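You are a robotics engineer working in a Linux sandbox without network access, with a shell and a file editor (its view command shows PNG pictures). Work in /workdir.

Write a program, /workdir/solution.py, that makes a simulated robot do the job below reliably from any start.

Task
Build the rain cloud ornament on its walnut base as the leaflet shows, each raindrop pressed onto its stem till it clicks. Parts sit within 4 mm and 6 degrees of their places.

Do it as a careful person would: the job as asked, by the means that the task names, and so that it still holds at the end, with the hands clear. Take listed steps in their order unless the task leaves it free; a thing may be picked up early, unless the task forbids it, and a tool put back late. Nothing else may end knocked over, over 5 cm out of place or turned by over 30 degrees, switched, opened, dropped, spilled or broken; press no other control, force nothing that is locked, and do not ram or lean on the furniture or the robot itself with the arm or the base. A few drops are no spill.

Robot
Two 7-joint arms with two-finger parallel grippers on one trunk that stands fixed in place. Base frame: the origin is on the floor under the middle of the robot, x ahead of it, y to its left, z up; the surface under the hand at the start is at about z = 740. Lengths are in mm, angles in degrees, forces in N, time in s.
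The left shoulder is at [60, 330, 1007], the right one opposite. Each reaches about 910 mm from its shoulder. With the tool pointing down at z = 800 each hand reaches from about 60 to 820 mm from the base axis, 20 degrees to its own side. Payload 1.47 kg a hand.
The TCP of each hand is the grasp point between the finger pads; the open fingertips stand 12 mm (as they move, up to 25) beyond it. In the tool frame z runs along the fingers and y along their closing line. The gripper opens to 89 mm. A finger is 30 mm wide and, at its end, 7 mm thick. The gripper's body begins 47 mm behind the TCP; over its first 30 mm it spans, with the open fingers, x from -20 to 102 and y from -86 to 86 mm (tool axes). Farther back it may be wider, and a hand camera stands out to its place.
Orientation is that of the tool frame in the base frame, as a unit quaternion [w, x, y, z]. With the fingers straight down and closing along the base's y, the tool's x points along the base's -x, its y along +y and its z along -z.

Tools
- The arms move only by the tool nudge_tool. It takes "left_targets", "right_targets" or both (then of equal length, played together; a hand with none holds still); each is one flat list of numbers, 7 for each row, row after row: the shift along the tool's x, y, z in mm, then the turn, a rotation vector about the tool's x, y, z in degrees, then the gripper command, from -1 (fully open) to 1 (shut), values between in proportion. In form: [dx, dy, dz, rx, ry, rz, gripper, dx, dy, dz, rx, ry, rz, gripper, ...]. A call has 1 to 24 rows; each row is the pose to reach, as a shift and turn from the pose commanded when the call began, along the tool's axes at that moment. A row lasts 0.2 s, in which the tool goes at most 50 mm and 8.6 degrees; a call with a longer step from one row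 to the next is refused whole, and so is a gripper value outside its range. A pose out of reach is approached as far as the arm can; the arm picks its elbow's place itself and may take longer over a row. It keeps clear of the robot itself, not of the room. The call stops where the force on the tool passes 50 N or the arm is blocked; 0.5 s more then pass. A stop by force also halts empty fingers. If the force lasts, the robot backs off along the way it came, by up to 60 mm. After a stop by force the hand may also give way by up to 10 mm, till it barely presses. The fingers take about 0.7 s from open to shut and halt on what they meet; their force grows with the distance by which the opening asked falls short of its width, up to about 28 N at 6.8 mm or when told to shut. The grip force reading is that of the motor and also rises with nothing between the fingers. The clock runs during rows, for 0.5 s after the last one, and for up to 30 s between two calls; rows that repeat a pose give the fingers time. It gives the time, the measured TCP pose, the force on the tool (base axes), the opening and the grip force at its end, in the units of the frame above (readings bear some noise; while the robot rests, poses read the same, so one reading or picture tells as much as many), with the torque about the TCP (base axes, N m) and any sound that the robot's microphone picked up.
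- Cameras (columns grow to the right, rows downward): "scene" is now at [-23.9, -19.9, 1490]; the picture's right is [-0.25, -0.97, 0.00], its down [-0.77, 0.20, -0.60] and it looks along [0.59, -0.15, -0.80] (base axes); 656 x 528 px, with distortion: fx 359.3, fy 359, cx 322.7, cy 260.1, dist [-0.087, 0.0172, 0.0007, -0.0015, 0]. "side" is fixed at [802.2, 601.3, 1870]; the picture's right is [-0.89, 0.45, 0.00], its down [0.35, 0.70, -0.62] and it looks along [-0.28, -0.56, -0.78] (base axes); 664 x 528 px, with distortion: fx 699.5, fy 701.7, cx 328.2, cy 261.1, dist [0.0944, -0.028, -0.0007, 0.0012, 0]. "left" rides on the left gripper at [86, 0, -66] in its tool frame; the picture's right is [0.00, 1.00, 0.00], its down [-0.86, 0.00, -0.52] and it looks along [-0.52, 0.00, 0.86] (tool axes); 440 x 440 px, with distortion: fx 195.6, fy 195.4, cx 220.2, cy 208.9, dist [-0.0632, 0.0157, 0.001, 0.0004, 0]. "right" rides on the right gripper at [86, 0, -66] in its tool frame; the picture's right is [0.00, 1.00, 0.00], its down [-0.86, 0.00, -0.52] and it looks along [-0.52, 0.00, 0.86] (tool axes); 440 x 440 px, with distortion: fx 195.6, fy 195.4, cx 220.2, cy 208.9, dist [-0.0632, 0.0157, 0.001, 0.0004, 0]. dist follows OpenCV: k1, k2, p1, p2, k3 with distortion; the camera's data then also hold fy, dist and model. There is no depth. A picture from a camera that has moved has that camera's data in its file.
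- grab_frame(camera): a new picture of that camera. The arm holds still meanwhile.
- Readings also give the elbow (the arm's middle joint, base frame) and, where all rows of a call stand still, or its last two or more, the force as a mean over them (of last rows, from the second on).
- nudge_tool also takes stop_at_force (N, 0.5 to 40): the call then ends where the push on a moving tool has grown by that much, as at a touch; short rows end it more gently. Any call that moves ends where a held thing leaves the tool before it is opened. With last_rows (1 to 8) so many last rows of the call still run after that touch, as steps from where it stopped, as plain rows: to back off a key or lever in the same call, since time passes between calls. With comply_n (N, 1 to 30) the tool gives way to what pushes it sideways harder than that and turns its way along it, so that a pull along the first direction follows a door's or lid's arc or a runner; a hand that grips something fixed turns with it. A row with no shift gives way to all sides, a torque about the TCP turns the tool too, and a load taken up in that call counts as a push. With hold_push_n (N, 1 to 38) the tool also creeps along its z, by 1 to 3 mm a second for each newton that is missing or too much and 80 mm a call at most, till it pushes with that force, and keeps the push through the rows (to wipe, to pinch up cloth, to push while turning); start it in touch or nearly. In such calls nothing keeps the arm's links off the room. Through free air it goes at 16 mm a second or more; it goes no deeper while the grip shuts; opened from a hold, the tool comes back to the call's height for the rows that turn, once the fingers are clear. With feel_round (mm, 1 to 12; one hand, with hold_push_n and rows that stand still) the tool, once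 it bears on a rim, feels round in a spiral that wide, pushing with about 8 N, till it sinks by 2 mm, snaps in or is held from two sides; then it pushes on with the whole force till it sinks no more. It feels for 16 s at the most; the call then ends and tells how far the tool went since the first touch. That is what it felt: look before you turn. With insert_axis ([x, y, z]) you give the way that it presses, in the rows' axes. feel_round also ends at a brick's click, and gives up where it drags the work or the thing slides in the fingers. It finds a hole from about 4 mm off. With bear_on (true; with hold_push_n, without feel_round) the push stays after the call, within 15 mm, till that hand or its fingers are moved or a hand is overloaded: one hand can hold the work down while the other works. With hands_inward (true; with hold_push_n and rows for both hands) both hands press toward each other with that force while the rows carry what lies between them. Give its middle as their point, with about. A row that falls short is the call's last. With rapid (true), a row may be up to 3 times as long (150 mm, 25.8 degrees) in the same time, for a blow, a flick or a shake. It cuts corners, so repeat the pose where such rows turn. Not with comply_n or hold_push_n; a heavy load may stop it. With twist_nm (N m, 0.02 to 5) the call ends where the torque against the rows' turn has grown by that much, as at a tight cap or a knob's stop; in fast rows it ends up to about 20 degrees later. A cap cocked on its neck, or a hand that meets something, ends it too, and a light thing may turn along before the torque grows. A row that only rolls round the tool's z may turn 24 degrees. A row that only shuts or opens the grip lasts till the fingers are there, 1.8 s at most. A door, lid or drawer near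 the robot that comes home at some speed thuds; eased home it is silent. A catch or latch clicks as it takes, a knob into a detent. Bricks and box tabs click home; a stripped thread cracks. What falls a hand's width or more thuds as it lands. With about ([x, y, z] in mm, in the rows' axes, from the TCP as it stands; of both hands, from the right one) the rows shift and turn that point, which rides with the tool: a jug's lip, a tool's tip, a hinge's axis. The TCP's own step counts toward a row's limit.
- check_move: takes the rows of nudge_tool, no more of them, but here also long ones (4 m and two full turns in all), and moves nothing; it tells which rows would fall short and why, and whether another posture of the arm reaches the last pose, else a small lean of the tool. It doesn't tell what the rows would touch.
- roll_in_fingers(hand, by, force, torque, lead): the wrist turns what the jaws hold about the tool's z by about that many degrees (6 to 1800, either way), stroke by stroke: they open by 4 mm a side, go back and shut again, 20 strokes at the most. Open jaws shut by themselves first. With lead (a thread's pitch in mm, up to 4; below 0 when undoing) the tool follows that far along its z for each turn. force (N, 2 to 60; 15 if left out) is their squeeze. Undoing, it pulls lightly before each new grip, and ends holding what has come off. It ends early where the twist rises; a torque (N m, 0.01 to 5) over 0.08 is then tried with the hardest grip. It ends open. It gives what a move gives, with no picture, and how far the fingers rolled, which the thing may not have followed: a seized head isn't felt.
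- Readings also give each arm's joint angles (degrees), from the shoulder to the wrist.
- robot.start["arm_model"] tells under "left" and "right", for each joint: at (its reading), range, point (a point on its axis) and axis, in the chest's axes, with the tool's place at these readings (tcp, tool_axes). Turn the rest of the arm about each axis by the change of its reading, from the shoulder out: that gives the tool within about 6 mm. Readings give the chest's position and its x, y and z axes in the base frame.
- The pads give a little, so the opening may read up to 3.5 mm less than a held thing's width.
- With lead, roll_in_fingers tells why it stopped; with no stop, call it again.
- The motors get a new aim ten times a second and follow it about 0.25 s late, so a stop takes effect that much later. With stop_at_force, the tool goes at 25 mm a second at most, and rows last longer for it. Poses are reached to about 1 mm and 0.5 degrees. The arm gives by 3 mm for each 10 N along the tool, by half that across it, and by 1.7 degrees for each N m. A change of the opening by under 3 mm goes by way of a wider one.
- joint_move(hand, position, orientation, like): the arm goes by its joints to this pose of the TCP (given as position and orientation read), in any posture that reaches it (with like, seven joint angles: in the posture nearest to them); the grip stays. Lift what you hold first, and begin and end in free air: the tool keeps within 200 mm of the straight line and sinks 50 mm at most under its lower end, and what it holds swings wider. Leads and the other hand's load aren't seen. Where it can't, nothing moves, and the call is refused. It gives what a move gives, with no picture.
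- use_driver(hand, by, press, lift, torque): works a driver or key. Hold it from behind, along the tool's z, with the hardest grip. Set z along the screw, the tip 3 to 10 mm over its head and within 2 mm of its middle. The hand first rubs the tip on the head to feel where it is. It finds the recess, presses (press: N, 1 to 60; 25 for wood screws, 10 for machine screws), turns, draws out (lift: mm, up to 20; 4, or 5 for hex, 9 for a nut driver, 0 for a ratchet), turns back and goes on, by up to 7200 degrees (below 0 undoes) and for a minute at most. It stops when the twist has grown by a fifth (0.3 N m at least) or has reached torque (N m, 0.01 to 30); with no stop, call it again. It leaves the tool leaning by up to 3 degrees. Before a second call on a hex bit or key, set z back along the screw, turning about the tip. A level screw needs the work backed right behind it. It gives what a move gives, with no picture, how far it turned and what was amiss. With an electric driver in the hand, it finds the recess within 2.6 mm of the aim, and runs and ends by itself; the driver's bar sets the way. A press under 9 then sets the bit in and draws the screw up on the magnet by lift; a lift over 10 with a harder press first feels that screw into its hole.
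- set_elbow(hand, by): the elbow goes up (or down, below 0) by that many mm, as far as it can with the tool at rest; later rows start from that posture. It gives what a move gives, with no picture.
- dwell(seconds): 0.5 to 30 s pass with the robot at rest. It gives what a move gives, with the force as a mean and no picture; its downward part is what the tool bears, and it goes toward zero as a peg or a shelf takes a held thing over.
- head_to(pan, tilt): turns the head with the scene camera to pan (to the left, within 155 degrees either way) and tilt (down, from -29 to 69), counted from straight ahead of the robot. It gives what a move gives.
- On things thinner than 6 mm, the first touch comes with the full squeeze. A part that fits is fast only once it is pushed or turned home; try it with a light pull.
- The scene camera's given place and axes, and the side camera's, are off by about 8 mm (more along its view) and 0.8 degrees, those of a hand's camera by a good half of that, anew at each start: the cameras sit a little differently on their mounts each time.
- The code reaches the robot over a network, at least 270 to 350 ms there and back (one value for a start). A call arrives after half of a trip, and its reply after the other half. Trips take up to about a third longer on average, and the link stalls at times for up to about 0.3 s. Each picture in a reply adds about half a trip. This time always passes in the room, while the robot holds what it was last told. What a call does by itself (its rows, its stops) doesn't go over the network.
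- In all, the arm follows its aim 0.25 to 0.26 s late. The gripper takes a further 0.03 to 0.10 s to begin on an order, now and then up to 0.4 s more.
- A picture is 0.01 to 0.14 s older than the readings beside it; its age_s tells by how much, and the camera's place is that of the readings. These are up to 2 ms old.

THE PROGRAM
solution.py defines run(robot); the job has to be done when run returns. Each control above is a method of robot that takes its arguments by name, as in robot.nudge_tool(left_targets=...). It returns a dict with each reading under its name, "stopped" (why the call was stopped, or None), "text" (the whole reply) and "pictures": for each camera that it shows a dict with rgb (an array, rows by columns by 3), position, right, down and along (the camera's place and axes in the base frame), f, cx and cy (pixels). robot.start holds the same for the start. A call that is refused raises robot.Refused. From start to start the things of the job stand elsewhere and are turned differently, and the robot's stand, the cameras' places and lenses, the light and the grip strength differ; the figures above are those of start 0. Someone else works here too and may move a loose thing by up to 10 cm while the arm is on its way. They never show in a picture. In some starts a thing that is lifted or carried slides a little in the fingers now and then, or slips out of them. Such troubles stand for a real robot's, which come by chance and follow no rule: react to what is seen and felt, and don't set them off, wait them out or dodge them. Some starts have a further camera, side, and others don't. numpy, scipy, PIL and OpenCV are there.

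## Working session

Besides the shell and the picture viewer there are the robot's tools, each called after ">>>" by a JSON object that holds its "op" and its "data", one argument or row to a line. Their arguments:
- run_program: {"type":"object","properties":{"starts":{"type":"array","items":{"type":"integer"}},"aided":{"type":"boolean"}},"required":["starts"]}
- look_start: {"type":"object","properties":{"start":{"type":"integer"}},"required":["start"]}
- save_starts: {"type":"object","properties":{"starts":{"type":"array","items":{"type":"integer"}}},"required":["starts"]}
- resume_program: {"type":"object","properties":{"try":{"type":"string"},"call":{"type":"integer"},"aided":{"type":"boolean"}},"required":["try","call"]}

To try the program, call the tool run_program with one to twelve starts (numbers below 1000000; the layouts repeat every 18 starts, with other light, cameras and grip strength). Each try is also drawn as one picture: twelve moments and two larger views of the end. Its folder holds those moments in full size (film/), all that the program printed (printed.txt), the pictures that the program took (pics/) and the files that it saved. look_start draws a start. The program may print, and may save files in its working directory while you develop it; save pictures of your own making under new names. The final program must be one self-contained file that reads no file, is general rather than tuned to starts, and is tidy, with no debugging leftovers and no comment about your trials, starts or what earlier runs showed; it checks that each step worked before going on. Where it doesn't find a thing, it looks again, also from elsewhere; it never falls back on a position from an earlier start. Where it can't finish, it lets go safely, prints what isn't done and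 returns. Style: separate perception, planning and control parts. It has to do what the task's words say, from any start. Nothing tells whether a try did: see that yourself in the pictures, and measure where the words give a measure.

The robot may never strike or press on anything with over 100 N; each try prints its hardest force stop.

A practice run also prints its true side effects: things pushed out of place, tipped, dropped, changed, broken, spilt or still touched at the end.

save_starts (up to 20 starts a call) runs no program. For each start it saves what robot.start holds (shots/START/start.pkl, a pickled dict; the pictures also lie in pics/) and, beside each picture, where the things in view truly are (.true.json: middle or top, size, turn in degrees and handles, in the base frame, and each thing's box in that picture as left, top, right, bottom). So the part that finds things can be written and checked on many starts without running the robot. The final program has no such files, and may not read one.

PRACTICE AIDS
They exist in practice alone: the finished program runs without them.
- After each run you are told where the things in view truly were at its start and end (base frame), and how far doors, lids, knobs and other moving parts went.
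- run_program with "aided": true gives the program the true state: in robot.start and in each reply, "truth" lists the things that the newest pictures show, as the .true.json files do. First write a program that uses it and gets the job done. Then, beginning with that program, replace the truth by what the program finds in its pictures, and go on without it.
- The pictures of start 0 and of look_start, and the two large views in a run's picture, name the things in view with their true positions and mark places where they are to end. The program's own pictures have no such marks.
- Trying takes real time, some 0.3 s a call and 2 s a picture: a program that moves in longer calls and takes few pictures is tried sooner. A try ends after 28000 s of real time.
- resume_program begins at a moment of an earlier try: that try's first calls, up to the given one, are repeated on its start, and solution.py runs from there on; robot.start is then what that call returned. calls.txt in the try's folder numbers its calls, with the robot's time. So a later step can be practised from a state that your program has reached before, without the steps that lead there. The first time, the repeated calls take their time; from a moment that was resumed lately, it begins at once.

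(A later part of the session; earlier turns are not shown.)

```bash
cd /workdir && cat src/p2_plan.py
```

```text
# =============================================================================
# Planning
# =============================================================================

class Setback(Exception):
    """A step didn't work; it may work when tried again."""


Grasp = collections.namedtuple("Grasp", "pick grip width opening rise cost")
Load = collections.namedtuple("Load", "part grip width")

# Where each part is gripped: its width there, its axis along the closing line, and the heights.
GRIPS = {"short stem": [(8, 1, (48,))], "long stem": [(8, 1, (62, 78))], "post": [(10, 1, (95, 150))],
         "raindrop": [(24, 1, (9.5,))], "white cloud": [(24, 1, (84,))],
         "gray cloud": [(10, 1, (49,)), (62, 0, (44,))], "sun": [(10, 1, (62,)), (57, 0, (67.3,))]}
LYING_ROD_GRIPS = {"short stem": (48, 42), "long stem": (56, 66), "post": (90,)}
HOVER = 40.0  # a carried part stays this far over its seat, ...
SLIDE = 22.0  # ... as it may have slid down in the fingers by about so much
SPINS = np.arange(0, 360, 15.0)


def tool_pose(yaw, tilt=0.0):
    """Fingers down with the camera toward the heading yaw, then tilted to point that way."""
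    return frame(yaw=yaw) @ pitch(-tilt) @ roll(180)


def tool_yaw(pose):
    return heading(pose[..., :3, 1]) + 90


def balls(radius, xs, ys, zs):
    centres = lattice(xs, ys, zs)
    return np.c_[centres, np.full(len(centres), radius)]


BODY = np.vstack([balls(10, [-12, 12], [-43, -15, 15, 43], [-56]),
                  balls(28, [0], [-27, 0, 27], [-75, -95]),
                  balls(38, [0], [-17, 17], [-120, -145]),
                  balls(22, [-37], [0], [-95, -112]),
                  balls(24, [84, 96], [0], [-85]),
                  balls(20, [38, 60], [-5, 5], [-70, -105]),
                  balls(44, [0], [0], [-175, -210, -245])])


def hand_balls(opening, load=None, slide=0.0):
    """The hand, and what it holds, as balls (x, y, z, radius) in the tool frame."""
    tip = finger_tip(opening)

    def pair(out):
        return [-opening / 2 - out, opening / 2 + out]

    parts = [balls(0, [-15.5, 15.5], pair(3.5), [tip]),
             balls(3.5, [-12, -6, 0, 6, 12], pair(3.5), [tip - 3.5, tip - 9]),
             balls(7, [-9, 0, 9], pair(6.5), [tip - 17, tip - 26, tip - 35]),
             balls(12, [-4, 4], pair(14), [tip - 47, tip - 62]),
             balls(11, [0], pair(28), [tip - 56]),
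             balls(12, [0], pair(41), [tip - 68, tip - 82]),
             BODY]
    if load:
        for centre, half, radius in load.part.shape.boxes:
            group = balls(radius + half[1], *(c + np.linspace(-h, h, int(h / radius * 1.6) + 1) * (h > 2)
                                              for c, h in zip(centre, half)))
            for slid in np.arange(0, slide + 1, SLIDE / 2):
                parts.append(np.c_[carry(load.grip, group[:, :3] - slid * UP), group[:, 3]])
    return np.vstack(parts)


class Kinematics:
    """An arm's joints, to tell which poses it reaches with ease."""

    def __init__(self, model, chest):
        self.zero = np.array(model["at"], float)
        self.limits = np.array(model["range"], float)
        self.points = carry(chest, model["point"])
        self.axes = unit(np.array(model["axis"], float)) @ chest[:3, :3].T
        self.tool = chest @ frame(*model["tcp"])
        self.tool[:3, :3] = chest[:3, :3] @ np.array(model["tool_axes"]).T
        self.shoulder = self.points[1]
        self.length = np.linalg.norm(np.diff(self.points[[1, 3, 5]], axis=0), axis=1).sum()
        self.sense = np.sign(self.axes[0, 2])

    def outward(self, points):
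        return (points - self.shoulder) * [1, 1, 0]

    def azimuth(self, points):
        return heading(self.outward(points))

    def twist(self, poses):
        """The tool's yaw against the arm's plane; the last joint has to turn about so far."""
        return wrap(tool_yaw(poses) - self.azimuth(carry(poses, [0, 0, -250])))

    def forward(self, angles):
        pose = np.tile(np.eye(4), (len(angles), 1, 1))
        points, axes = [], []
        for point, axis, turn in zip(self.points, self.axes, (angles - self.zero).T):
            points.append(carry(pose, point))
            axes.append(pose[:, :3, :3] @ axis)
            pose = pose @ motion(np.c_[np.tile(point, (len(turn), 1)), np.outer(turn, axis)]) @ frame(*-point)
        return pose @ self.tool, np.stack(points, 1), np.stack(axes, 1)

    def solve(self, poses):
        """Elbow-up joint angles for poses, the joints' places, and how far each pose is missed."""
        angles = np.tile([0.0, 0, 0, 90, 0, 90, 0], (len(poses), 1))
        angles[:, 0] = self.sense * self.azimuth(poses[:, :3, 3])
        angles[:, 6] = -self.sense * self.twist(poses)
        elbow_up = np.tile(0.03 * np.eye(7)[:, [2, 4]], (len(poses), 1, 1))
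        for _ in range(16):
            now, points, axes = self.forward(angles)
            shift = poses[:, :3, 3] - now[:, :3, 3]
            turn = Rotation.from_matrix(poses[:, :3, :3] @ np.swapaxes(now[:, :3, :3], 1, 2)).as_rotvec()
            error = np.c_[shift / 300, turn, -0.03 * np.radians(angles[:, [2, 4]])]
            slope = np.dstack([np.cross(axes, now[:, None, :3, 3] - points) / 300, axes, elbow_up])
            normal = slope @ np.swapaxes(slope, 1, 2) + 1e-3 * np.eye(7)
            step = np.degrees(np.linalg.solve(normal, slope @ error[..., None]))[..., 0]
            step *= np.minimum(1, 25 / (abs(step).max(1, keepdims=True) + 1e-9))
            angles = np.clip(angles + step, self.limits[:, 0] + 3, self.limits[:, 1] - 3)
        return angles, points, 300 * np.linalg.norm(error[:, :6], axis=1)

    def strain(self, poses):
        """A cost for poses near the trunk, the end of the reach or of a joint's range; and the forearm as balls."""
        angles, points, miss = self.solve(poses)
        slack = np.minimum(angles - self.limits[:, 0], self.limits[:, 1] - angles).min(1)
        stretch = np.linalg.norm(points[:, 5] - self.shoulder, axis=1) / self.length
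        bend = 2 * np.degrees(np.arccos(np.minimum(stretch, 1)))
        berth = np.minimum(np.linalg.norm(self.outward(points[:, 5]), axis=1), np.hypot(*points[:, 5, :2].T) - 80)
        cost = np.exp((20 - bend) / 7) + 3 * np.exp(-slack / 9) + 0.4 * np.exp(-np.maximum(angles[:, 5], -5) / 12)
        cost += np.exp((200 - berth) / 25)
        forearm = points[:, 5:6] + np.linspace(0, 0.6, 4)[:, None] * (points[:, 3:4] - points[:, 5:6])
        return np.where((miss < 1.5) & (bend > 9) & (berth > 160), cost, np.inf), forearm


class Planner:
    """Chooses grasps, viewpoints and ways for one arm."""

    def __init__(self, kinematics, room):
        self.kinematics = kinematics
        self.room = room
        self.random = np.random.default_rng(0)

    def crowding(self, centres, radii, ignore=(), scale=7.0):
        """For each set of balls, a cost for being near things, and the gap to the nearest."""
        floor = (centres[..., 2] - radii - np.minimum(0.4 * radii, 10)).min(-1) - self.room.table
        gaps = [np.where(floor < -1.0, floor, 999.0)]
        for thing in self.room.things:
            if thing not in ignore:
                corners = carry(thing.pose, thing.shape.skin)
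                margin = (radii + 6 * scale)[..., None]
                near = np.all((centres > corners.min(0) - margin) & (centres < corners.max(0) + margin), -1)
                distances = np.full(near.shape, 999.0)
                distances[near] = thing.distance(centres[near])
                gaps.append((distances - radii).min(-1))
        cost = 0
        if self.room.clutter:
            gaps.append((self.room.clutter.distance(centres) - radii).min(-1))
            cost = np.exp(-np.maximum((self.room.clutter.headroom(centres) - radii).min(-1), 0) / scale)
        return cost + 2 * np.exp(-np.maximum(gaps, 0) / scale).sum(0), np.min(gaps, 0)

    def arm_cost(self, poses, ignore=()):
        """How awkward each pose is for the arm; infinite where it can't be taken."""
        strain, forearm = self.kinematics.strain(poses)
        cost, gap = self.crowding(forearm, np.full(4, 58.0), ignore)
        return np.where(gap > 10, cost + 1.5 * strain, np.inf)

    def station_cost(self, poses, opening, rises=(0,), ignore=(), load=None, scale=7.0, least=0.5):
        """How awkward each pose is for hand and arm, there and straight above it."""
        hand = hand_balls(opening, load)
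        total = np.where(poses[:, 2, 2] < -0.15, 0.0, np.inf)
        levels = [shifted(poses, np.outer(rise, UP)) for rise in rises]
        for level in levels:
            alive = np.isfinite(total)
            cost, gap = self.crowding(carry(level[alive], hand[:, :3]), hand[:, 3], ignore, scale)
            total[alive] += np.where(gap > least, cost, np.inf)
        for level in (levels[0], levels[-1]):
            alive = np.isfinite(total)
            if alive.any():
                total[alive] += self.arm_cost(level[alive], ignore)
        return total / len(rises)

    # ---- Grasps -------------------------------------------------------------

    def holds(self, part, exact):
        """The ways to hold a part as it stands or lies: tool pose, width, contact point, cost."""
        if part.support:
            floor = carry(part.support.pose, part.support.shape.corners)[:, 2].max()
        else:
            floor = carry(part.pose, part.shape.corners)[:, 2].min()
        for (yaw, width, contact, cost), tilt in itertools.product(pinches(part, exact), np.arange(-52.5, 53, 7.5)):
            inward, deep = pad_place(contact[2] - floor - 1.0, tilt)
            pad = frame((15.5 - inward) * np.sign(tilt), 0, deep - finger_tip(width))
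            pose = shifted(tool_pose(yaw, tilt), contact) @ pad
            if np.min(part.distance(carry(pose, BODY[:, :3])) - BODY[:, 3]) > 5:
                yield pose, width, contact, cost + 0.2 * (tilt / 30) ** 2 + 2 / min(inward, deep)

    def grasp(self, part, goal, seat, now, daring=0.0, without=None):
        """The best grasp with which the part can be taken up and also put at the goal, or None.

        seat is what it is to sit in there, if anything; without is a thing that will be out of the way.
        """
        holds = list(self.holds(part, exact=bool(seat)))
        best = None
        for width in sorted({hold[1] for hold in holds}):
            poses, _, contacts, costs = map(np.array, zip(*(hold for hold in holds if hold[1] == width)))
            grips = np.linalg.inv(poses) @ part.pose
            turns, extra = pick_turns(part, exact=bool(seat))
            pivots = motion(np.c_[contacts, 0 * contacts])[:, None]
            picks = pivots @ turns @ np.linalg.inv(pivots) @ poses[:, None]
            opening = min(width + (36 if part.kind == "white cloud" else 15), FULL_OPENING)
            rise = max(carry(part.pose, part.shape.corners)[:, 2].max() - contacts[:, 2].min() + 36, 60)
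            taking = self.station_cost(picks.reshape(-1, 4, 4), opening, (0, rise / 2, rise), [part, without])
            taking = taking.reshape(len(poses), -1) + extra + costs[:, None]
            taking += abs(self.kinematics.twist(picks) - self.kinematics.twist(now)) / 1500
            taking += daring * self.random.random(taking.shape)
            places, putting = self.placings(part, grips, width, goal, seat)
            turning = abs(self.kinematics.twist(picks)[:, :, None] - self.kinematics.twist(places)[:, None]) / 1000
            total = taking[:, :, None] + putting[:, None] + turning
            hold, turn, _ = np.unravel_index(total.argmin(), total.shape)
            if total.min() < (best.cost if best else np.inf):
                best = Grasp(picks[hold, turn], grips[hold], width, opening, rise, total.min())
        return best

    def placings(self, part, grips, width, goal, seat):
        """For each grip, the tool poses that put the part at the goal, and their costs.

        A part that sinks home by its weight may be let go a little short of it.
        """
        spins = SPINS if part.shape.round else (0, 180)
        shorts = (0, 8) if seat and not part.upright and part.kind != "raindrop" or width > 50 else (0,)
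        ways = lattice([0], [0], shorts, [0], [0], spins)
        places = goal @ motion(ways) @ np.linalg.inv(grips)[:, None]
        rise = HOVER + (SEAT_DEPTH[part.kind] if seat else 0)
        cost = self.station_cost(places.reshape(-1, 4, 4), width + 9, (0, 20, rise), [part])
        cost = cost.reshape(len(grips), -1) + ways[:, 2] / 8 + 0.5 * (1 + places[..., 2, 2]) ** 2
        return places, cost + (0 if part.shape.round else ways[:, 5] / 120)

    def placing(self, load, goals, seat, now, daring=0.0):
        """The best tool pose to put the held part at one of the goals; earlier ones are preferred."""
        options = [self.placings(load.part, load.grip[None], load.width, goal, seat) for goal in goals]
        places, cost = map(np.concatenate, zip(*options))
        cost = cost + abs(self.kinematics.twist(places) - self.kinematics.twist(now)) / 1000
        cost = cost + daring * self.random.random(cost.shape) + 0.1 * np.arange(len(goals))[:, None]
        if not np.isfinite(cost.min()):
            raise Setback(f"the {load.part.kind} can't be brought to its place as it is held")
        return places.reshape(-1, 4, 4)[cost.argmin()]

    # ---- Viewpoints and ways ------------------------------------------------

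    def viewpoint(self, point, yaw, distance, opening, load=None):
        """A tool pose whose camera sees a point from about the heading yaw, or None."""
        options = lattice(np.arange(-60, 61, 15), np.arange(-12, 49, 12), [1, 1.2, 1.45])
        sight = CAMERA_ON_TOOL[:3, :3] @ unit(np.array([0, -0.14, 1]))
        poses = np.array([shifted(tool_pose(yaw + turn, tilt), point)
                          @ frame(*-(CAMERA_ON_TOOL[:3, 3] + sight * distance * far)) for turn, tilt, far in options])
        rises = np.outer([0, 0.5, 1], np.maximum(self.room.top() + 45 - poses[:, 2, 3], 0))
        cost = self.station_cost(poses, opening, rises, load=load, scale=18.0, least=20.0)
        cost += (options[:, 0] / 60) ** 2 + (options[:, 1] + 12) / 50 + 2 * (options[:, 2] - 1)
        return poses[cost.argmin()] if np.isfinite(cost.min()) else None

    def route(self, start, twist, goal, openings, load=None):
        """Tool poses that lead from the start to the goal, and how much room the hand has at each."""
        hands = [hand_balls(opening, load, SLIDE) for opening in openings]
        way = self.arch(start, twist, goal, hands)
        if way is None:
            out, back = (self.way_out(end, hand) for end, hand in zip((start, goal), hands))
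            way = self.arch(out[-1], twist, back[-1], hands)
            if way is None:
                raise Setback("there is no free way for the hand")
            way = np.vstack([out[1:], way, back[-2::-1]])
        return way, self.passage(start, way, hands)[1]

    def passage(self, start, way, hands):
        """The cost of a way on which the hand changes its form halfway, and the least gap in each of its rows.

        The hand may be as near to things as it is at the way's ends, but only close to these.
        """
        poses = np.vstack([start[None], way])
        fine = poses[:-1, None] + np.linspace(0, 1, 6)[:, None, None] * np.diff(poses, axis=0)[:, None]
        costs, gaps = np.zeros(fine.shape[:2]), np.full(fine.shape[:2], 999.0)
        for hand, rows in zip(hands, (slice(len(way) // 2 + 3), slice(len(way) // 2, None))):
            costs[rows], gap = self.crowding(carry(fine[rows], hand[:, :3]), hand[:, 3], scale=9.0)
            gaps[rows] = np.minimum(gaps[rows], gap)
        least = [gaps[end, end] - 2 + np.linalg.norm((fine - poses[end])[..., 3], axis=-1) / 20 for end in (0, -1)]
        free = np.all(gaps > np.minimum(np.minimum(*least), 4))
        return costs.sum() + 0.15 * len(way) if free else np.inf, gaps.min(1)

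    def best_way(self, start, ways, hands):
        costs = [self.passage(start, way, hands)[0] for way in ways]
        order = np.argsort(costs)[:np.isfinite(costs).sum()]
        return next((ways[i] for i in order if np.isfinite(self.arm_cost(ways[i]))[2:].all()), None)

    def arch(self, start, twist, goal, hands):
        """The best way that leads straight, or up, over and down, from the start to the goal; or None."""
        ends = np.array([start, goal])
        twists = self.kinematics.twist(ends)
        twists[0] = twist + wrap(twists[0] - twist)
        azimuths = self.kinematics.azimuth(carry(ends, [0, 0, -250]))
        turn = twists[1] - twists[0] + wrap(azimuths[1] - azimuths[0])
        out = self.kinematics.outward(ends[:, :3, 3])
        low, high = sorted(ends[:, 2, 3])
        ways = [self.swing(start, goal, turn)]
        for height in np.r_[high - 70:low:-70, high:max(self.room.table + 480, high + 1):35]:
            for radius in (999, 620, 500):
                pull = np.maximum(np.linalg.norm(out, axis=1, keepdims=True) - radius, 0)
                if radius == 999 or pull.max() > 15:
                    up, over = shifted(ends, np.outer(np.maximum(height - ends[:, 2, 3], 0), UP) - unit(out) * pull)
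                    ways.append(np.vstack([glide(start, up), self.swing(up, over, turn), glide(over, goal)]))
        return self.best_way(start, ways, hands)

    def swing(self, start, goal, turn):
        """Like glide, but giving the shoulder a wide berth."""
        way = glide(start, goal, turn)
        out = self.kinematics.outward(way[:, :3, 3])
        i = np.linalg.norm(out, axis=1).argmin()
        if not 1 < i < len(way) - 3 or np.linalg.norm(out[i]) > 320:
            return way
        bend, share = shifted(way[i], 400 * unit(out[i]) - out[i]), (i + 1) / len(way)
        return np.vstack([glide(start, bend, share * turn), glide(bend, goal, (1 - share) * turn)])

    def aloft(self, pose):
        """A pose near the given one that is high above all things and easy to reach."""
        place = self.kinematics.shoulder + 400 * unit(self.kinematics.outward(pose[:3, 3]))
        yaw = self.kinematics.azimuth(place) + np.clip(self.kinematics.twist(pose), -120, 120)
        return shifted(tool_pose(yaw), [*place[:2], self.room.table + 420])

    def way_out(self, pose, hand):
        """Poses that lead from a cramped one, round a bend, to the open air nearer the shoulder."""
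        out = self.kinematics.outward(pose[:3, 3])
        haven = shifted(pose, 480 * unit(out) - out + max(self.room.table + 370 - pose[2, 3], 0) * UP)
        offsets = self.random.normal([0, 0, 60, 0, 0, 0], [50, 50, 50, 4, 8, 10], (80, 6))
        bends = shifted(pose @ motion(offsets * [0, 0, 0, 1, 1, 1]), offsets[:, :3] - 40 * unit(out))
        way = self.best_way(pose, [np.vstack([glide(pose, bend), glide(bend, haven)]) for bend in bends], [hand] * 2)
        return pose[None] if way is None else np.vstack([pose[None], way])


def pinches(part, exact):
    """Where the fingers can meet a part: the tool's yaw, the width, the point, a cost.

    Unless the hold has to be exact, a lying round part may also be taken askew.
    """
    lying = part.shape.round and not part.upright
    for width, axis, heights in GRIPS[part.kind]:
        closing = np.cross(part.pose[:3, 2], UP) if lying else part.pose[:3, axis]
        sides = () if abs(closing[2]) > 0.5 else (90,) if part.shape.round and not lying else (90, -90)
        for height, side in itertools.product(LYING_ROD_GRIPS[part.kind] if part.lying_rod else heights, sides):
            cost = (width > 50) + max(height - 70, 0) / 80
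            yield heading(closing) + side, width, carry(part.pose, [0, 0, height]), cost
    for skew in (-120, -90, -60, 60, 90, 120) if lying and not exact else ():
        yaw = heading(part.pose[:3, 2]) + skew
        closing = tool_pose(yaw)[:3, 1]
        span = (carry(part.pose, part.shape.corners) - part.middle) @ closing
        if np.ptp(span) < 75:
            yield yaw, round(np.ptp(span)), part.middle + closing * (span.min() + span.max()) / 2, 3.0


def pad_place(headroom, tilt):
    """Where on a tilted pad to grip: how far from its lower side and from its tip.

    headroom is how far the pad's lowest corner may reach below the grip point.
    """
    sine, cosine = abs(np.sin(np.radians(tilt))) + 1e-6, np.cos(np.radians(tilt))
    headroom = max(headroom, 2.0)
    inward = min(15.5, max(headroom / 2, headroom - 15 * cosine) / sine)
    return inward, min(15.0, (headroom - inward * sine) / cosine)


def pick_turns(part, exact):
    """Turns of the hand about the grip point that end in the same hold, or nearly so, and their costs."""
    spins = SPINS if part.shape.round and part.upright else [0]
    may_lean = part.kind == "white cloud" or part.kind == "raindrop" and not exact
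    turns = lattice(spins, [0, -8, 8, -16, 16] if may_lean else [0])
    axis = part.pose[:3, 0] if part.upright else unit(part.pose[:3, 2] * [1, 1, 0])
    spun, leant = (motion(np.outer(turns[:, i], np.r_[0, 0, 0, about])) for i, about in enumerate((UP, axis)))
    return spun @ leant, abs(turns[:, 1]) / (5 if exact else 12)


def glide(start, goal, turn=None, step=42.0):
    """Poses on the straight way to the goal, eased at both ends; turn is the change of yaw on it."""
    turn = wrap(tool_yaw(goal) - tool_yaw(start)) if turn is None else turn
    shift = goal[:3, 3] - start[:3, 3]
    rest = difference(frame(yaw=turn) @ start, goal)[3:]
    rows = max(np.linalg.norm(shift) / step, np.hypot(turn, np.linalg.norm(rest)) / 7.5)
    count = int(np.ceil(rows + 1e-6)) + (rows > 0.5)
    speeds = np.minimum(2, np.minimum(np.arange(count) + 1, count - np.arange(count)))
    shares = np.cumsum(speeds) / speeds.sum()
    poses = motion(np.outer(shares * turn, np.eye(6)[5])) @ start @ motion(np.outer(shares, np.r_[0, 0, 0, rest]))
    poses[:, :3, 3] = start[:3, 3] + np.outer(shares, shift)
    return poses


class SeatSearch:
    """Where to try for a seat, as offsets along the pads and across them; each miss rules out a patch."""

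    STEPS = np.arange(-7, 7.1, 0.5)

    def __init__(self):
        self.offsets = lattice(self.STEPS, self.STEPS)
        self.chance = (1 + ((self.offsets / [1.6, 0.9]) ** 2).sum(1)) ** -2.0

    def missed(self, offset):
        self.chance *= 1 - 0.7 * np.exp(-np.linalg.norm(self.offsets - offset, axis=1) ** 4)

    def best(self):
        return self.offsets[ndimage.gaussian_filter(self.chance.reshape(len(self.STEPS), -1), 1.8).argmax()]


def free_place(room, shoulders):
    """A place on the table with room around it, handy for all the given shoulders."""
    places = lattice(np.arange(300, 600, 20), np.arange(-500, 501, 20), [room.table + 15])
    gaps = np.min([obstacle.distance(places) for obstacle in room.things + [room.clutter]], 0)
    stretch = np.max([abs(np.linalg.norm((places - shoulder)[:, :2], axis=1) - 430) for shoulder in shoulders], 0)
    return frame(*places[np.argmax(np.minimum(gaps, 110) - 0.3 * stretch), :2], room.table)
```

```bash
cd /workdir && cat src/p3_act.py; sed -n 1,300p src/p4_job.py
```

```text
# =============================================================================
# Control
# =============================================================================

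class Slipped(Setback):
    """The part has left the fingers."""


class Arm:
    """One arm, with its gripper and its camera."""

    def __init__(self, robot, side, room):
        self.robot = robot
        self.side = side
        self.reading = robot.start
        chest = frame(*robot.start["chest position"])
        chest[:3, :3] = np.array(robot.start["chest axes"]).T
        self.kinematics = Kinematics(robot.start["arm_model"][side], chest)
        self.planner = Planner(self.kinematics, room)
        self.mount = Mount()
        self.offsets = collections.deque(maxlen=10)
        self.commanded = self._read_pose()
        self.grip_command = -1.0
        self.load = None
        self.sounds = ""
        outward = np.sign(self.kinematics.shoulder[1])
        self.rest_pose = shifted(tool_pose(60 * outward), [220, 680 * outward, TABLE_Z + 380])

    def read(self, name):
        return self.reading[f"{self.side}_{name}"]

    @property
    def opening(self):
        return self.read("gripper_width")

    @property
    def pose(self):
        """Where the tool is. It comes to rest up to a few mm from its aim, to any side."""
        return self._as_pictured(self._read_pose())

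    @property
    def aim(self):
        return self._as_pictured(self.commanded)

    def _as_pictured(self, pose):
        """A pose in the measure of the readings, in that of the camera's pictures."""
        return frame(*pose[:3, 3]) @ motion(np.mean(self.offsets or [np.zeros(6)], 0)) @ shifted(pose, -pose[:3, 3])

    def _read_pose(self):
        pose = frame(*self.read("position"))
        pose[:3, :3] = Rotation.from_quat(np.roll(self.read("orientation"), -1)).as_matrix()
        return pose

    @property
    def twist(self):
        return -self.kinematics.sense * self.read("joint angles")[6]

    @property
    def askew(self):
        """How far the shoulder's joints have drifted from the elbow-up posture."""
        return abs(self.kinematics.solve(self.aim[None])[0][0] - self.read("joint angles"))[:3].max()

    def look(self):
        picture = self.robot.grab_frame(camera=self.side)["pictures"][self.side]
        view = View(picture, self.mount, self.opening)
        pose = self._read_pose()
        self.offsets.append((difference(pose, view.tool).reshape(2, 3) @ pose[:3, :3].T).ravel())
        return view

    def wait(self, seconds):
        self.reading = self.robot.dwell(seconds=seconds)
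        self._heed()

    def _heed(self):
        self.sounds += str(self.reading.get("heard") or "")
        left = "left the tool" in (self.reading["stopped"] or "")
        if self.load and (left or self.opening < min(self.load.width, 24) - 4.5):
            raise Slipped(f"the {self.load.part.kind} slipped out of the fingers")

    # ---- Moves through free air ---------------------------------------------

    def follow(self, poses, opening=None, force=0):
        """Takes the tool through poses, one for each row; tells whether it went all the way.

        The opening changes halfway. A row with a force is slow, and ends the move on meeting that force.
        """
        grips = np.full(len(poses), self.grip_command)
        if opening is not None:
            grips[len(poses) // 2:] = self.grip_command = max(1 - 2 * opening / FULL_OPENING, -1.0)
        forces = np.broadcast_to(force, len(poses))
        legs = np.split(np.arange(len(poses)), np.flatnonzero(np.diff(forces)) + 1)
        calls = [leg[first:first + 22] for leg in legs for first in range(0, len(leg), 22)]
        return all(self._nudge(np.array(poses)[rows], grips[rows], forces[rows[0]]) for rows in calls)

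    def _nudge(self, poses, grips, force):
        options = {"stop_at_force": float(force)} if force else {}
        rows = difference(self.aim, poses)
        self.reading = self.robot.nudge_tool(**{f"{self.side}_targets": np.c_[rows, grips].ravel().tolist()}, **options)
        stopped, way = self.reading["stopped"], rows[-1]
        gone = difference(self.commanded, self._read_pose())
        if stopped:
            way = way * (gone[:3] @ way[:3]) / (way[:3] @ way[:3] + 1e-9) if "row's line" in stopped else gone
        astray = np.linalg.norm(difference(motion(way), motion(gone))) > 7 + 0.015 * np.linalg.norm(way[:3])
        self.commanded = self.commanded @ motion(gone if astray else way)
        self.commanded = self.commanded @ motion(0.08 * difference(self.commanded, self._read_pose()))
        self._heed()
        return not (stopped or astray)

    def move(self, goal, step=42.0, force=0):
        return self.follow(glide(self.aim, goal, step=step), force=force)

    def travel(self, goal, opening=None):
        """Goes to a pose by a free way; an empty hand sets its opening halfway."""
        if self.askew > (70 if self.load else 35):
            aloft = self.planner.aloft(self.aim)
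            self._take_route(aloft)
            if self.above(aloft) > -80:
                self.unwind(aloft)
        if not self._take_route(goal, opening):
            raise Setback(f"the {self.side} arm fell short: {self.reading['stopped'] or 'out of reach'}")

    def _take_route(self, goal, opening=None):
        way, gaps = self.planner.route(self.aim, self.twist, goal, (self.opening, opening or self.opening), self.load)
        return self.follow(way, opening, np.where(gaps < 12, 8, 0))

    def unwind(self, goal):
        """Goes by the joints to a pose in free air, arriving with the elbow up."""
        angles = self.kinematics.solve(goal[None])[0][0]
        orientation = np.roll(Rotation.from_matrix(goal[:3, :3]).as_quat(), 1)
        self.reading = self.robot.joint_move(hand=self.side, position=goal[:3, 3].tolist(),
                                             orientation=orientation.tolist(), like=angles.tolist())
        self.commanded = self._read_pose() if self.reading["stopped"] else goal
        self._heed()

    def look_at(self, point, yaw, distance=300.0):
        """A list with a view of the point from about that heading; empty if there is no way to get one."""
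        pose = self.planner.viewpoint(point, yaw, distance, self.opening if self.load else FULL_OPENING, self.load)
        if pose is None:
            return []
        self.travel(pose, None if self.load else FULL_OPENING)
        return [self.look()]

    def rest(self):
        if np.linalg.norm(difference(self.pose, self.rest_pose)) > 20:
            self.travel(self.rest_pose)

    # ---- Moves near things --------------------------------------------------

    def open(self, opening):
        self.load = None
        self.follow([self.aim], opening)

    def shut(self):
        self.follow([self.aim] * 3, 0.0)

    def feel_to(self, goal, force):
        """Goes slowly toward a pose till it meets that force; tells whether it met it."""
        return not self.move(goal, step=1.4, force=force)

    def holds(self, part, grasp):
        """Whether the shut fingers stand as far apart as the part would keep them."""
        narrowest = GRIPS[part.kind][0][0] if part.shape.round else grasp.width
        return narrowest - 3 < self.opening < grasp.width + 3

    def above(self, pose):
        return self.pose[2, 3] - pose[2, 3]

    def rise(self, by, step=20.0):
        return self.move(raised(self.aim, by), step=step)


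# =============================================================================
# The job
# =============================================================================

# The leaflet's steps: each part, and where it goes along the base, to the right as seen from the front.
STEPS = ([("short stem", x) for x in (-72, 0, 72)] + [("long stem", x) for x in (-36, 36)]
         + [("raindrop", x) for x in (0, -72, 72, -36, 36)] + [("post", x) for x in (-110, 110)]
         + [("white cloud", 0), ("sun", SLOT_X), ("gray cloud", -SLOT_X)])
TRIES = 8
PECKS = 14


class Job:
    def __init__(self, robot):
        self.robot = robot
        self.room = Room()
        self.arms = [Arm(robot, side, self.room) for side in ("left", "right")]
        self.helper, self.builder = self.arms
        self.base = None
        self.built = {}

    def use(self, arm):
        """Gives the table to one arm."""
        for other in self.arms:
            if other is not arm:
                other.rest()
        return arm

    def nearest_arm(self, point):
        """The arm for a place; the builder, unless the other is much nearer."""
        helper, builder = (np.linalg.norm(point - arm.kinematics.shoulder) for arm in (self.helper, self.builder))
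        return self.helper if helper < builder - 80 else self.builder

    # ---- Looking around -----------------------------------------------------

    def survey(self):
        """Finds everything on the table, and how each hand's camera sits."""
        room = self.room
        overview, views = self.overlook()
        room.discover_leaflets(overview, views)
        views = self.find_base(views)
        own = [view for view in views if view.mount is self.builder.mount]
        for kind in CONTENTS:
            self.find_fixture(kind, own)
        self.find_front(own)
        rack = room.of("rack")[0]
        other = [view for view in views if view.mount is self.helper.mount]
        other += self.circle(self.use(self.helper), rack.middle, (90, 0, -90, -150))
        fit(room.of("base", "rack", "post"), other, FIXED, room.things, WIDE_SEARCH, mount=self.helper.mount)
        views = own + other
        for leaflet in room.of("leaflet"):
            fit([leaflet], views, ON_TABLE, room.things, WIDE_SEARCH)
        for kind, count in LOOSE_PARTS.items():
            room.discover(kind, views, count)
            room.strays += [(kind, self.base.middle)] * (count - len(room.of(kind)))
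        room.clutter = Clutter(views, room.things, room.table)
        if room.strays:
            self.find_strays()
            room.clutter = Clutter(views, room.things, room.table)

    def overlook(self):
        """First views from high above the table: the head's, and some of each hand."""
        def stations(arm, *places):
            for x, y, yaw in places:
                arm.unwind(shifted(tool_pose(yaw, 15), [x, y, TABLE_Z + 370]))
                yield arm.look()

        left, right = self.arms
        for arm in (right, left):
            arm.rise(max(TABLE_Z + 360 - arm.pose[2, 3], 0), step=42.0)
        right.unwind(right.rest_pose)
        views = list(stations(left, (450, 150, -20), (430, 380, 10)))
        left.rest()
        self.robot.head_to(pan=-15, tilt=48)
        overview = View(self.robot.grab_frame(camera="scene")["pictures"]["scene"], Mount())
        return overview, views + list(stations(right, (500, -450, -10), (450, -130, 10)))

    def circle(self, arm, point, turns, distance=300.0):
        """Views of a point from several sides, counted from the arm's own heading."""
        turns = sorted(wrap(np.array(turns, float)), reverse=arm.twist > 0)
        return [view for turn in turns for view in arm.look_at(point, arm.kinematics.azimuth(point) + turn, distance)]

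    def sweep(self, around):
        """More and more views of the table, beginning near a point."""
        points = lattice([340, 660], [-750, -450, -150, 150, 450], [self.room.table])
        for point in sorted(points, key=lambda p: np.linalg.norm(p - around)):
            arm = self.builder if self.builder.load or not self.room.clutter else self.nearest_arm(point)
            yield self.circle(self.use(arm), point, (-35, 35), 380.0)

    def find_base(self, views):
        """Finds the base, and with it the table's height and how the builder's camera sits."""
        for more in itertools.chain([[]], self.sweep(self.builder.pose[:3, 3])):
            views = views + more
            for base in spot("base", views, self.room.table, self.room.things):
                self.builder = self.nearest_arm(base.middle)
                self.helper = next(arm for arm in self.arms if arm is not self.builder)
                turn = heading(base.pose[:3, 0]) - self.builder.kinematics.azimuth(base.middle)
                views += self.circle(self.use(self.builder), base.middle, turn + np.arange(4) * 90, 315.0)
                own = [view for view in views if view.mount is self.builder.mount]
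                fit([base], own, (30, 30, 3, 0, 0, 10), (), WIDE_SEARCH, mount=self.builder.mount)
                if self.room.belief(base, own) > 0.78:
                    self.base, self.room.table = base, base.pose[2, 3]
                    self.room.things.append(base)
                    return views
                self.builder.mount.error = np.zeros(6)
        raise Setback("the base is not to be seen")

    def find_fixture(self, kind, views):
        for more in itertools.chain([[]], self.sweep(self.base.middle)):
            views += more
            if self.room.discover_fixture(kind, views):
                return
        raise Setback(f"the {kind} is not to be seen")

    def find_front(self, views):
        """Turns the base's frame so that its brass plate is at the front."""
        for turn in (None, 90, -90, 60, -60, 120, -120):
            if turn:
                face = carry(self.base.pose, [0, 48 * np.sign(turn), 13])
                views = views + self.builder.look_at(face, heading(self.base.pose[:3, 0]) + turn, 260.0)
            side = plate_side(self.base, views, self.room.things)
            if side:
                self.base.pose = self.base.pose @ frame(yaw=90 + 90 * side)
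                return
        raise Setback("the base's plate is not to be seen")

    def find_strays(self):
        while self.room.strays:
            self.search(*self.room.strays.pop())

    def search(self, kind, around):
        """Looks for a part near a point, in seats too, then all over the table; tells whether it showed."""
        around, views = np.r_[around[:2], self.room.table], []
        for part in self.empty_seats(kind):
            if np.linalg.norm((part.middle - around)[:2]) < 150 and self.tally(part, views, 2)[0] > 1:
                self.room.things.append(part)
                return True
        views = self.circle(self.use(self.nearest_arm(around)), around, (-50, 50), 340.0)
        for views in itertools.chain([views], self.sweep(around)):
            for guess in self.room.guesses(kind, views):
                arm = self.use(self.nearest_arm(guess.middle))
                close = self.circle(arm, guess.middle, (-80, 0, 80), 190.0 + LENGTH[kind] / 2)
                if self.room.confirm(guess, close):
                    return True
        return False

    def empty_seats(self, kind):
        """A part of that kind in each seat that it may have dropped into."""
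        parts = [Thing(kind, fixture.pose @ frame(*place), fixture) for fixture in self.room.of(*CONTENTS)
                 for name, place in CONTENTS[fixture.kind] if name == kind]
        parts += [Thing(kind, *self.goal(step)) for step in self.steps_left()[:1] if step[0] == kind]
        return [part for part in parts if all(other.distance(part.middle) > 0 for other in self.room.of(kind))]

    def tally(self, part, views, enough=1):
        """How many views show the part in its place, and how many don't; more are added while that is in doubt."""
        verdicts = [self.room.verdict(part, view) for view in views]
        for turn in sorted((-135, 0, 135), key=lambda turn: abs(turn - self.builder.twist)):
            if verdicts.count(1) < enough and verdicts.count(-1) < 4 / enough:
                more = self.circle(self.use(self.builder), part.middle, [turn], 200.0 + LENGTH[part.kind])
                verdicts += [self.room.verdict(part, view) for view in more]
                views += more
        return verdicts.count(1), verdicts.count(-1)

    def track_base(self, view):
        """Brings the base's pose up to date; tells whether it still stood where it was."""
        before = self.base.pose
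        if self.room.track(self.base, [view]):
            return np.linalg.norm(difference(before, self.base.pose)) < 3
        for views in itertools.chain([self.circle(self.builder, self.base.middle, (-60, 60), 380.0)],
                                     self.sweep(self.base.middle)):
            if self.room.relocate(self.base, views):
                return False
        raise Setback("the base is not to be seen")

    # ---- Building -----------------------------------------------------------

    def steps_left(self):
        return [step for step in STEPS if step not in self.built]

    def build(self):
        setbacks = collections.Counter()
        while self.steps_left():
            step = self.steps_left()[0]
            try:
                self.find_strays()
                self.fit_part(step, setbacks[step])
                if not self.steps_left():
                    self.inspect()
            except (Setback, self.robot.Refused) as setback:
                print(f"{describe(step)}: {setback}")
                self.recover()
                setbacks[step] += 1
                if setbacks[step] == TRIES:
                    raise Setback(f"{describe(step)} failed {TRIES} times") from setback

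    def fit_part(self, step, attempt):
        """Takes a part of the step's kind and puts it into its seat; later attempts vary the way."""
        daring = min(0.4 * attempt, 1.5)
        if self.builder.load and (attempt % 3 == 2 or self.builder.load.part.kind != step[0]):
            self.put_away(self.builder)
            self.inspect()
        if not self.builder.load:
            self.take(self.builder, *self.choose(step, daring))
        self.seat(self.builder, step, daring)

    def goal(self, step):
        """The pose that a step's part is to have, and the thing that it sits in or on."""
        kind, x = step
        if kind in BASE_HOLES:
            return self.base.pose @ frame(x, 0, BASE_HEIGHT - HOLE_DEPTH), self.base
        if kind == "raindrop":
            stem = self.built.get(("short stem", x)) or self.built["long stem", x]
            return stem.pose @ frame(z=LENGTH[stem.kind] - SEAT_DEPTH[kind]), stem
        if kind == "white cloud":
            return self.base.pose @ frame(z=BASE_HEIGHT - HOLE_DEPTH + LENGTH["post"] - SEAT_DEPTH[kind]), self.base
        cloud = self.built["white cloud", 0]
        return cloud.pose @ frame(x, 0, SLOT_FLOOR), cloud

    def choose(self, step, daring):
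        """The handiest loose part for a step, with its grasp; a part in an awkward place is fetched first."""
        kind, arm = step[0], self.builder
        if self.helper.load:
            self.put_away(self.helper)
        if not self.loose(kind) and not self.search(kind, self.base.middle):
            raise Setback(f"no loose {kind} is to be seen")
        for may_fetch in (True, False):
            options = [(part, arm.planner.grasp(part, *self.goal(step), arm.pose, daring)) for part in self.loose(kind)]
            options.sort(key=lambda option: option[1].cost if option[1] else np.inf)
            part, grasp = options[0]
            budget = grasp.cost - 1 if grasp else np.inf
            if budget < 2 or not may_fetch or not any(self.fetch(part, step, budget, daring) for part, _ in options):
                break
        if not grasp:
            self.room.lose(part, part.middle)
            raise Setback(f"no hand can get at the {kind}")
        return part, grasp

    def loose(self, kind):
        return [part for part in self.room.of(kind) if part not in self.built.values()]

    def fetch(self, part, step, budget, daring):
        """Sets a part down where the builder gets at it well, if that can be done at less than some cost."""
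        place = free_place(self.room, [arm.kinematics.shoulder for arm in self.arms])
        best = None
        for yaw in () if part.support else range(0, 360, 360 if part.shape.round and part.upright else 45):
            goal = place @ frame(yaw=yaw) @ part.shape.resting(part.pose)
            then = self.builder.planner.grasp(Thing(part.kind, goal), *self.goal(step), self.builder.pose)
            for cost, *plan in self.ways_to_fetch(part, goal, daring) if then and then.cost < budget else ():
                if cost + then.cost < budget:
                    budget, best = cost + then.cost, (goal, *plan)
        if best:
            goal, arm, grasp, lift = best
            if lift:
                self.take(*lift)
            self.take(arm, part, grasp)
            self.set_down(arm, arm.planner.placing(arm.load, [goal], None, arm.pose))
            if lift:
                self.put_back(lift[0])
        return bool(best)

    def ways_to_fetch(self, part, goal, daring):
        """Cost, arm and grasp for each way; and how the other arm takes a post out of the way for it, if it does."""
        posts = [post for post in self.loose("post") if post.support and post.distance(part.middle) < 110]
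        for (arm, other), post in itertools.product(itertools.permutations(self.arms), [None] + posts):
            grasp = arm.planner.grasp(part, goal, None, arm.pose, daring, without=post)
            lift = grasp and post and other.planner.grasp(post, post.pose, post.support, other.pose)
            if lift:
                yield grasp.cost + lift.cost + 1, arm, grasp, (other, post, lift)
            elif grasp and not post:
                yield grasp.cost, arm, grasp, None

    def close_on(self, arm, part, grasp):
        """Looks at the part from just above it and shuts the fingers on it; gives the tool's intended pose."""
        self.use(arm).travel(raised(grasp.pick, grasp.rise), grasp.opening)
        before = part.pose
        if not (part.support or part.lying_rod) and not self.room.track(part, [arm.look()]):
            self.room.lose(part, part.middle)
            raise Setback(f"the {part.kind} is no longer where it was")
        pick = part.pose @ np.linalg.inv(before) @ grasp.pick
        if not arm.move(raised(pick, 6), force=5) or arm.feel_to(pick, 4) and arm.above(pick) > 3:
            raise Setback(f"the fingers met something on the way to the {part.kind}")
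        arm.shut()
        return pick

    def take(self, arm, part, grasp):
        """Grips the part and lifts it clear."""
        pick = self.close_on(arm, part, grasp)
        if not arm.holds(part, grasp):
            self.room.lose(part, part.middle)
            raise Setback(f"the fingers missed the {part.kind}")
        off = difference(arm.pose, pick) * [1, 0, 1, 0, 1, 0]
        arm.load = Load(part, motion(off) @ grasp.grip, grasp.width)
        self.room.things.remove(part)
        if not arm.rise(grasp.rise, step=10.0):
            raise Setback(f"the {part.kind} didn't come free")

    def let_go(self, arm, part):
        """Opens the fingers and raises them over the part."""
```

```bash
cd /workdir && sed -n 301,460p src/p4_job.py; cat t31.py; cat t37.py; cat t39.py; cat mocks.sh; cat ed.py
```

```text
        arm.open(arm.opening + 10)
        if part not in self.room.things:
            self.room.things.append(part)
        arm.rise(carry(part.pose, part.shape.corners)[:, 2].max() + 45 - arm.pose[2, 3])

    def put_back(self, arm):
        """Returns the held rod to its hole in the rack."""
        part = arm.load.part
        place = arm.planner.placing(arm.load, [part.pose], part.support, arm.pose)
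        self.use(arm).travel(raised(place, SEAT_DEPTH[part.kind] + HOVER))
        self.insert(arm, place, RACK_HEIGHT - RACK_FLOOR)
        self.let_go(arm, part)

    def set_down(self, arm, place):
        """Puts the held part on the table, with the tool at about that pose."""
        part, grip, _ = arm.load
        self.use(arm).travel(raised(place, HOVER))
        if arm.move(raised(place, 6), force=4):
            arm.feel_to(raised(place, -8), 3)
        part.put(arm.pose @ grip)
        part.put(frame(*part.middle[:2], self.room.table) @ part.shape.resting(part.pose))
        self.let_go(arm, part)

    def put_away(self, arm):
        """Sets the held part down on a free place, in any way in which it rests, from as low as the hand allows."""
        place = free_place(self.room, [arm.kinematics.shoulder])
        goals = [place @ frame(z=z, yaw=yaw) @ stance for z in (0, 10, 25)
                 for stance in stances(arm.load.part.kind) for yaw in range(0, 360, 45)]
        goals.append(place @ arm.load.part.shape.resting(arm.pose @ arm.load.grip))
        self.set_down(arm, arm.planner.placing(arm.load, goals, None, arm.pose))

    def seat(self, arm, step, daring):
        """Brings the held part over its seat, pushes it home, lets go and checks that it sits."""
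        part, grip, _ = arm.load
        for _ in range(3):
            goal, support = self.goal(step)
            tool = np.linalg.inv(goal) @ arm.planner.placing(arm.load, [goal], support, arm.pose, daring)
            over = raised(goal @ tool, SEAT_DEPTH[part.kind] + HOVER)
            aside = 60 * np.sign(over[:3, 1] @ (arm.kinematics.shoulder - over[:3, 3])) * (part.kind == "white cloud")
            self.use(arm).travel(over @ frame(y=aside))
            view = arm.look()
            view.clear = view.without([Thing(part.kind, view.tool @ grip)])
            if support.kind == "white cloud" and self.room.track(support, [view]) or self.track_base(view):
                break
        goal, support = self.goal(step)
        self.insert(arm, goal @ tool, SEAT_DEPTH[part.kind])
        part.put(goal, support)
        self.built[step] = part
        self.let_go(arm, part)
        self.check(step, [arm.look()])

    def insert(self, arm, place, depth):
        """Lowers the held part again and again around its seat till it sinks in, and pushes it home."""
        kind, foot = arm.load.part.kind, arm.load.grip[:3, 3]
        axes = frame(yaw=tool_yaw(place))[:3, :2]
        search, rim = SeatSearch(), depth
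        arm.sounds = ""
        arm.move(raised(place, arm.above(place)))
        for peck in range(PECKS):
            if peck == 3 and kind != "raindrop":
                search, rim = SeatSearch(), self.feel_rim(arm, place, depth)
            home = shifted(place, axes @ search.best())
            arm.move(raised(home, rim + 3), force=5)
            for force in (3, 6, 15):
                if not arm.feel_to(raised(home, -4 - force / 3), force):
                    raise Setback(f"there is nothing under the {kind}")
                left = arm.above(place)
                rim = max(rim, left)  # a part that has slid down in the fingers touches earlier
                if ("snap" in arm.sounds if kind == "raindrop" else left < 1.5) or force > 3 and left > rim - 2.5:
                    break
            if left < rim - 6 or "snap" in arm.sounds:
                break
            search.missed((carry(arm.pose, foot) - carry(place, foot)) @ axes)
        else:
            raise Setback(f"the {kind} didn't go in")
        if kind == "raindrop" and "snap" not in arm.sounds:
            raise Setback("the raindrop didn't click")

    def feel_rim(self, arm, place, depth):
        """How far over its place the held part meets the rim; one that has slid down may have been home already."""
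        beside = shifted(place, 7 * (place @ arm.load.grip)[:3, 0])
        arm.rise(depth + 3, step=10.0)
        arm.move(raised(beside, arm.above(place)))
        arm.feel_to(raised(beside, depth - 3), 3)
        rim = max(arm.above(place), depth)
        arm.rise(3)
        return rim

    def check(self, step, views):
        """Makes sure, by eye or else by touch, that a step's part sits in its place; if not, it isn't built."""
        part, arm = self.built[step], self.builder
        there, gone = self.tally(part, views)
        if there or not gone:
            return
        grasp = arm.planner.grasp(part, *self.goal(step), arm.pose)
        if not (self.right(arm, part, grasp) if grasp else gone < 2):
            self.room.lose(self.built.pop(step), part.middle)
            raise Setback(f"the {describe(step)} is not in its place")

    def right(self, arm, part, grasp):
        """Shuts the fingers where a part should stand, which rights one that leans; tells whether it was there."""
        self.close_on(arm, part, grasp if part.shape.round else grasp._replace(opening=FULL_OPENING))
        there = arm.holds(part, grasp)
        self.let_go(arm, part)
        return there

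    def inspect(self):
        """Looks over all that is built."""
        views = self.circle(self.use(self.builder), self.base.middle + 130 * UP, (-135, 135), 360.0)
        self.room.track(self.base, views)
        for step, part in list(self.built.items()):
            part.put(*self.goal(step))
            if sum(self.room.verdict(part, view) for view in views) < 0:
                self.check(step, [])

    def recover(self):
        """After a setback, gets both hands into free air, and notes a part that is lost."""
        for arm in self.arms:
            if np.linalg.norm(difference(arm.pose, arm.rest_pose)) < 20:
                continue
            try:
                arm.wait(1.5)
            except Slipped:
                self.room.lose(arm.load.part, (arm.pose @ arm.load.grip)[:3, 3])
                arm.load = None
            if not arm.load:
                arm.open(max(arm.opening + 8, 20))
            arm.rise(35)

    def finish(self):
        """Lets go safely, takes both hands away, and says what isn't done."""
        for arm in self.arms:
            try:
                if arm.load:
                    self.put_away(arm)
                arm.rest()
            except (Setback, self.robot.Refused) as setback:
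                print(f"Clearing the {arm.side} hand: {setback}")
        missing = [describe(step) for step in self.steps_left()]
        print("Not done: " + "; ".join(missing) if missing else "The ornament is built.")


def describe(step):
    return f"{step[0]} at {step[1]:+.0f} mm"


def run(robot):
    job = Job(robot)
    try:
        job.survey()
        job.build()
    except (Setback, robot.Refused) as setback:
        print(f"Giving up: {setback}")
    job.finish()
from dev import *
for run in runs('011')+runs('012'):
    t=time.time();room,M,views,ov=survey(run);tr=start_truth(int(run.split('start')[1]))
    e={}
    for u in room.things:
        c=[x for x in tr if x.kind==u.kind]
        if c: e.setdefault(u.kind[:5],[]).append(min(np.linalg.norm((x.middle-u.middle)[:2]) for x in c))
    print(run,len(room.of('leaflet')),' '.join(f'{k}{len(v)}:{max(v):.1f}' for k,v in e.items()),f'{time.time()-t:.0f}s',flush=True)
from dev import *
run='015_start47';st,L,P=getlog(run);print(L[189][2]['stopped'],L[189][2]['right_moment'],L[189][2]['right_joint angles'])
J=job_at(run,189);w=rp(L[189][2]);H=hand_balls(39);C=carry(w,H[:,:3])
print(sorted((round(float((t.distance(C)-H[:,3]).min())),t.kind,H[(t.distance(C)-H[:,3]).argmin()].round().tolist()) for t in J.room.things)[:3])
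v,room=at(run,189);cv2.imwrite('pics/a.png',draw(v,room.of('raindrop','leaflet'),s=1.2))
run='015_start41';J=job_at(run,203);p=J.loose('raindrop')[0];step=('raindrop',36)
place=free_place(J.room,[a.kinematics.shoulder for a in J.arms]);goal=place@p.shape.resting(p.pose)
for A in J.arms[:1]:
    PL=A.planner;H=list(PL.holds(p,False));P=np.array([h[0] for h in H]);T,_=pick_turns(p,False);pv=frame(*H[0][2]);picks=(pv@T@np.linalg.inv(pv))[None]@P[:,None];picks=picks.reshape(-1,4,4);hb=hand_balls(39)
    s=np.isfinite(PL.arm_cost(picks)+PL.arm_cost(raised(picks,62)));print(A.side,'reach',s.sum())
    C=np.concatenate([carry(raised(picks,r),hb[:,:3]) for r in(0,31,62)],1);R=np.tile(hb[:,3],3);s&=(C[...,2]-R).min(1)>739
    G={(t.kind,*np.int32(t.middle[:2]).tolist()):(t.distance(C)-R).min(1) for t in J.room.things if t is not p};G['clutter',]=(J.room.clutter.distance(C)-R).min(1)
    K=list(G);M=np.array([G[k] for k in K])
    for i in np.argsort(-np.where(s,M.min(0),-99))[:4]: print('  ',tl(picks[i]),[(K[j],int(M[j,i])) for j in np.argsort(M[:,i])[:3]])
from dev import *
for run in ('015_start47','015_start29','015_start41','014_start23','015_start21','015_start30'):
    room,M,views,ov=survey(run);l=min(room.of('leaflet'),key=lambda t:t.pose[1,3]);out=[]
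    D=np.arange(-20,20.1,1)
    for P,n in((lattice([-210],np.arange(10,200,6),[0]),[-1,0,0]),(lattice([210],np.arange(10,200,6),[0]),[1,0,0]),(lattice(np.arange(-200,0,6),[0],[0]),[0,-1,0]),(lattice(np.arange(0,200,6),[0],[0]),[0,-1,0])):
        S=[]
        for v in views:
            F=l.pose@roll(60);m=v.shows(carry(F,P),[t for t in room.things if t is not l])
            S.append(sample(v.colours[...,0].astype(np.float32),v.project(np.array([carry(F,P[m]+d*np.array(n)) for d in D]))))
        S=np.hstack(S);g=np.clip(S[:-4]-S[4:],-.2,.2).mean(1) if S.size else np.zeros(37);out.append((int(D[2:-2][g.argmax()]),round(float(g.max()),2),S.shape[1]))
    print(run,desc(l),out)
#!/bin/sh
# mocks.sh START... : offline smoke tests, two at a time
echo "$@" | tr ' ' '\n' | OMP_NUM_THREADS=1 xargs -P2 -I{} sh -c 'echo {} $(timeout 400 python mock.py {} 2>&1 | tail -6 | cut -c1-110)'
def sub(f,*pairs):
    f='/workdir/src/'+{'0':'p0_kit','1':'p1_see','2':'p2_plan','3':'p3_act','4':'p4_job'}[f]+'.py' if len(f)==1 else f
    s=open(f).read()
    for a,b in zip(pairs[::2],pairs[1::2]):
        if isinstance(a,tuple):
            i=s.index(a[0]);j=s.index(a[1],i+1) if a[1] else len(s);s=s[:i]+b+s[j:]
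        else:
            assert s.count(a)==1,(f,a,s.count(a))
            s=s.replace(a,b)
    open(f,'w').write(s)
```

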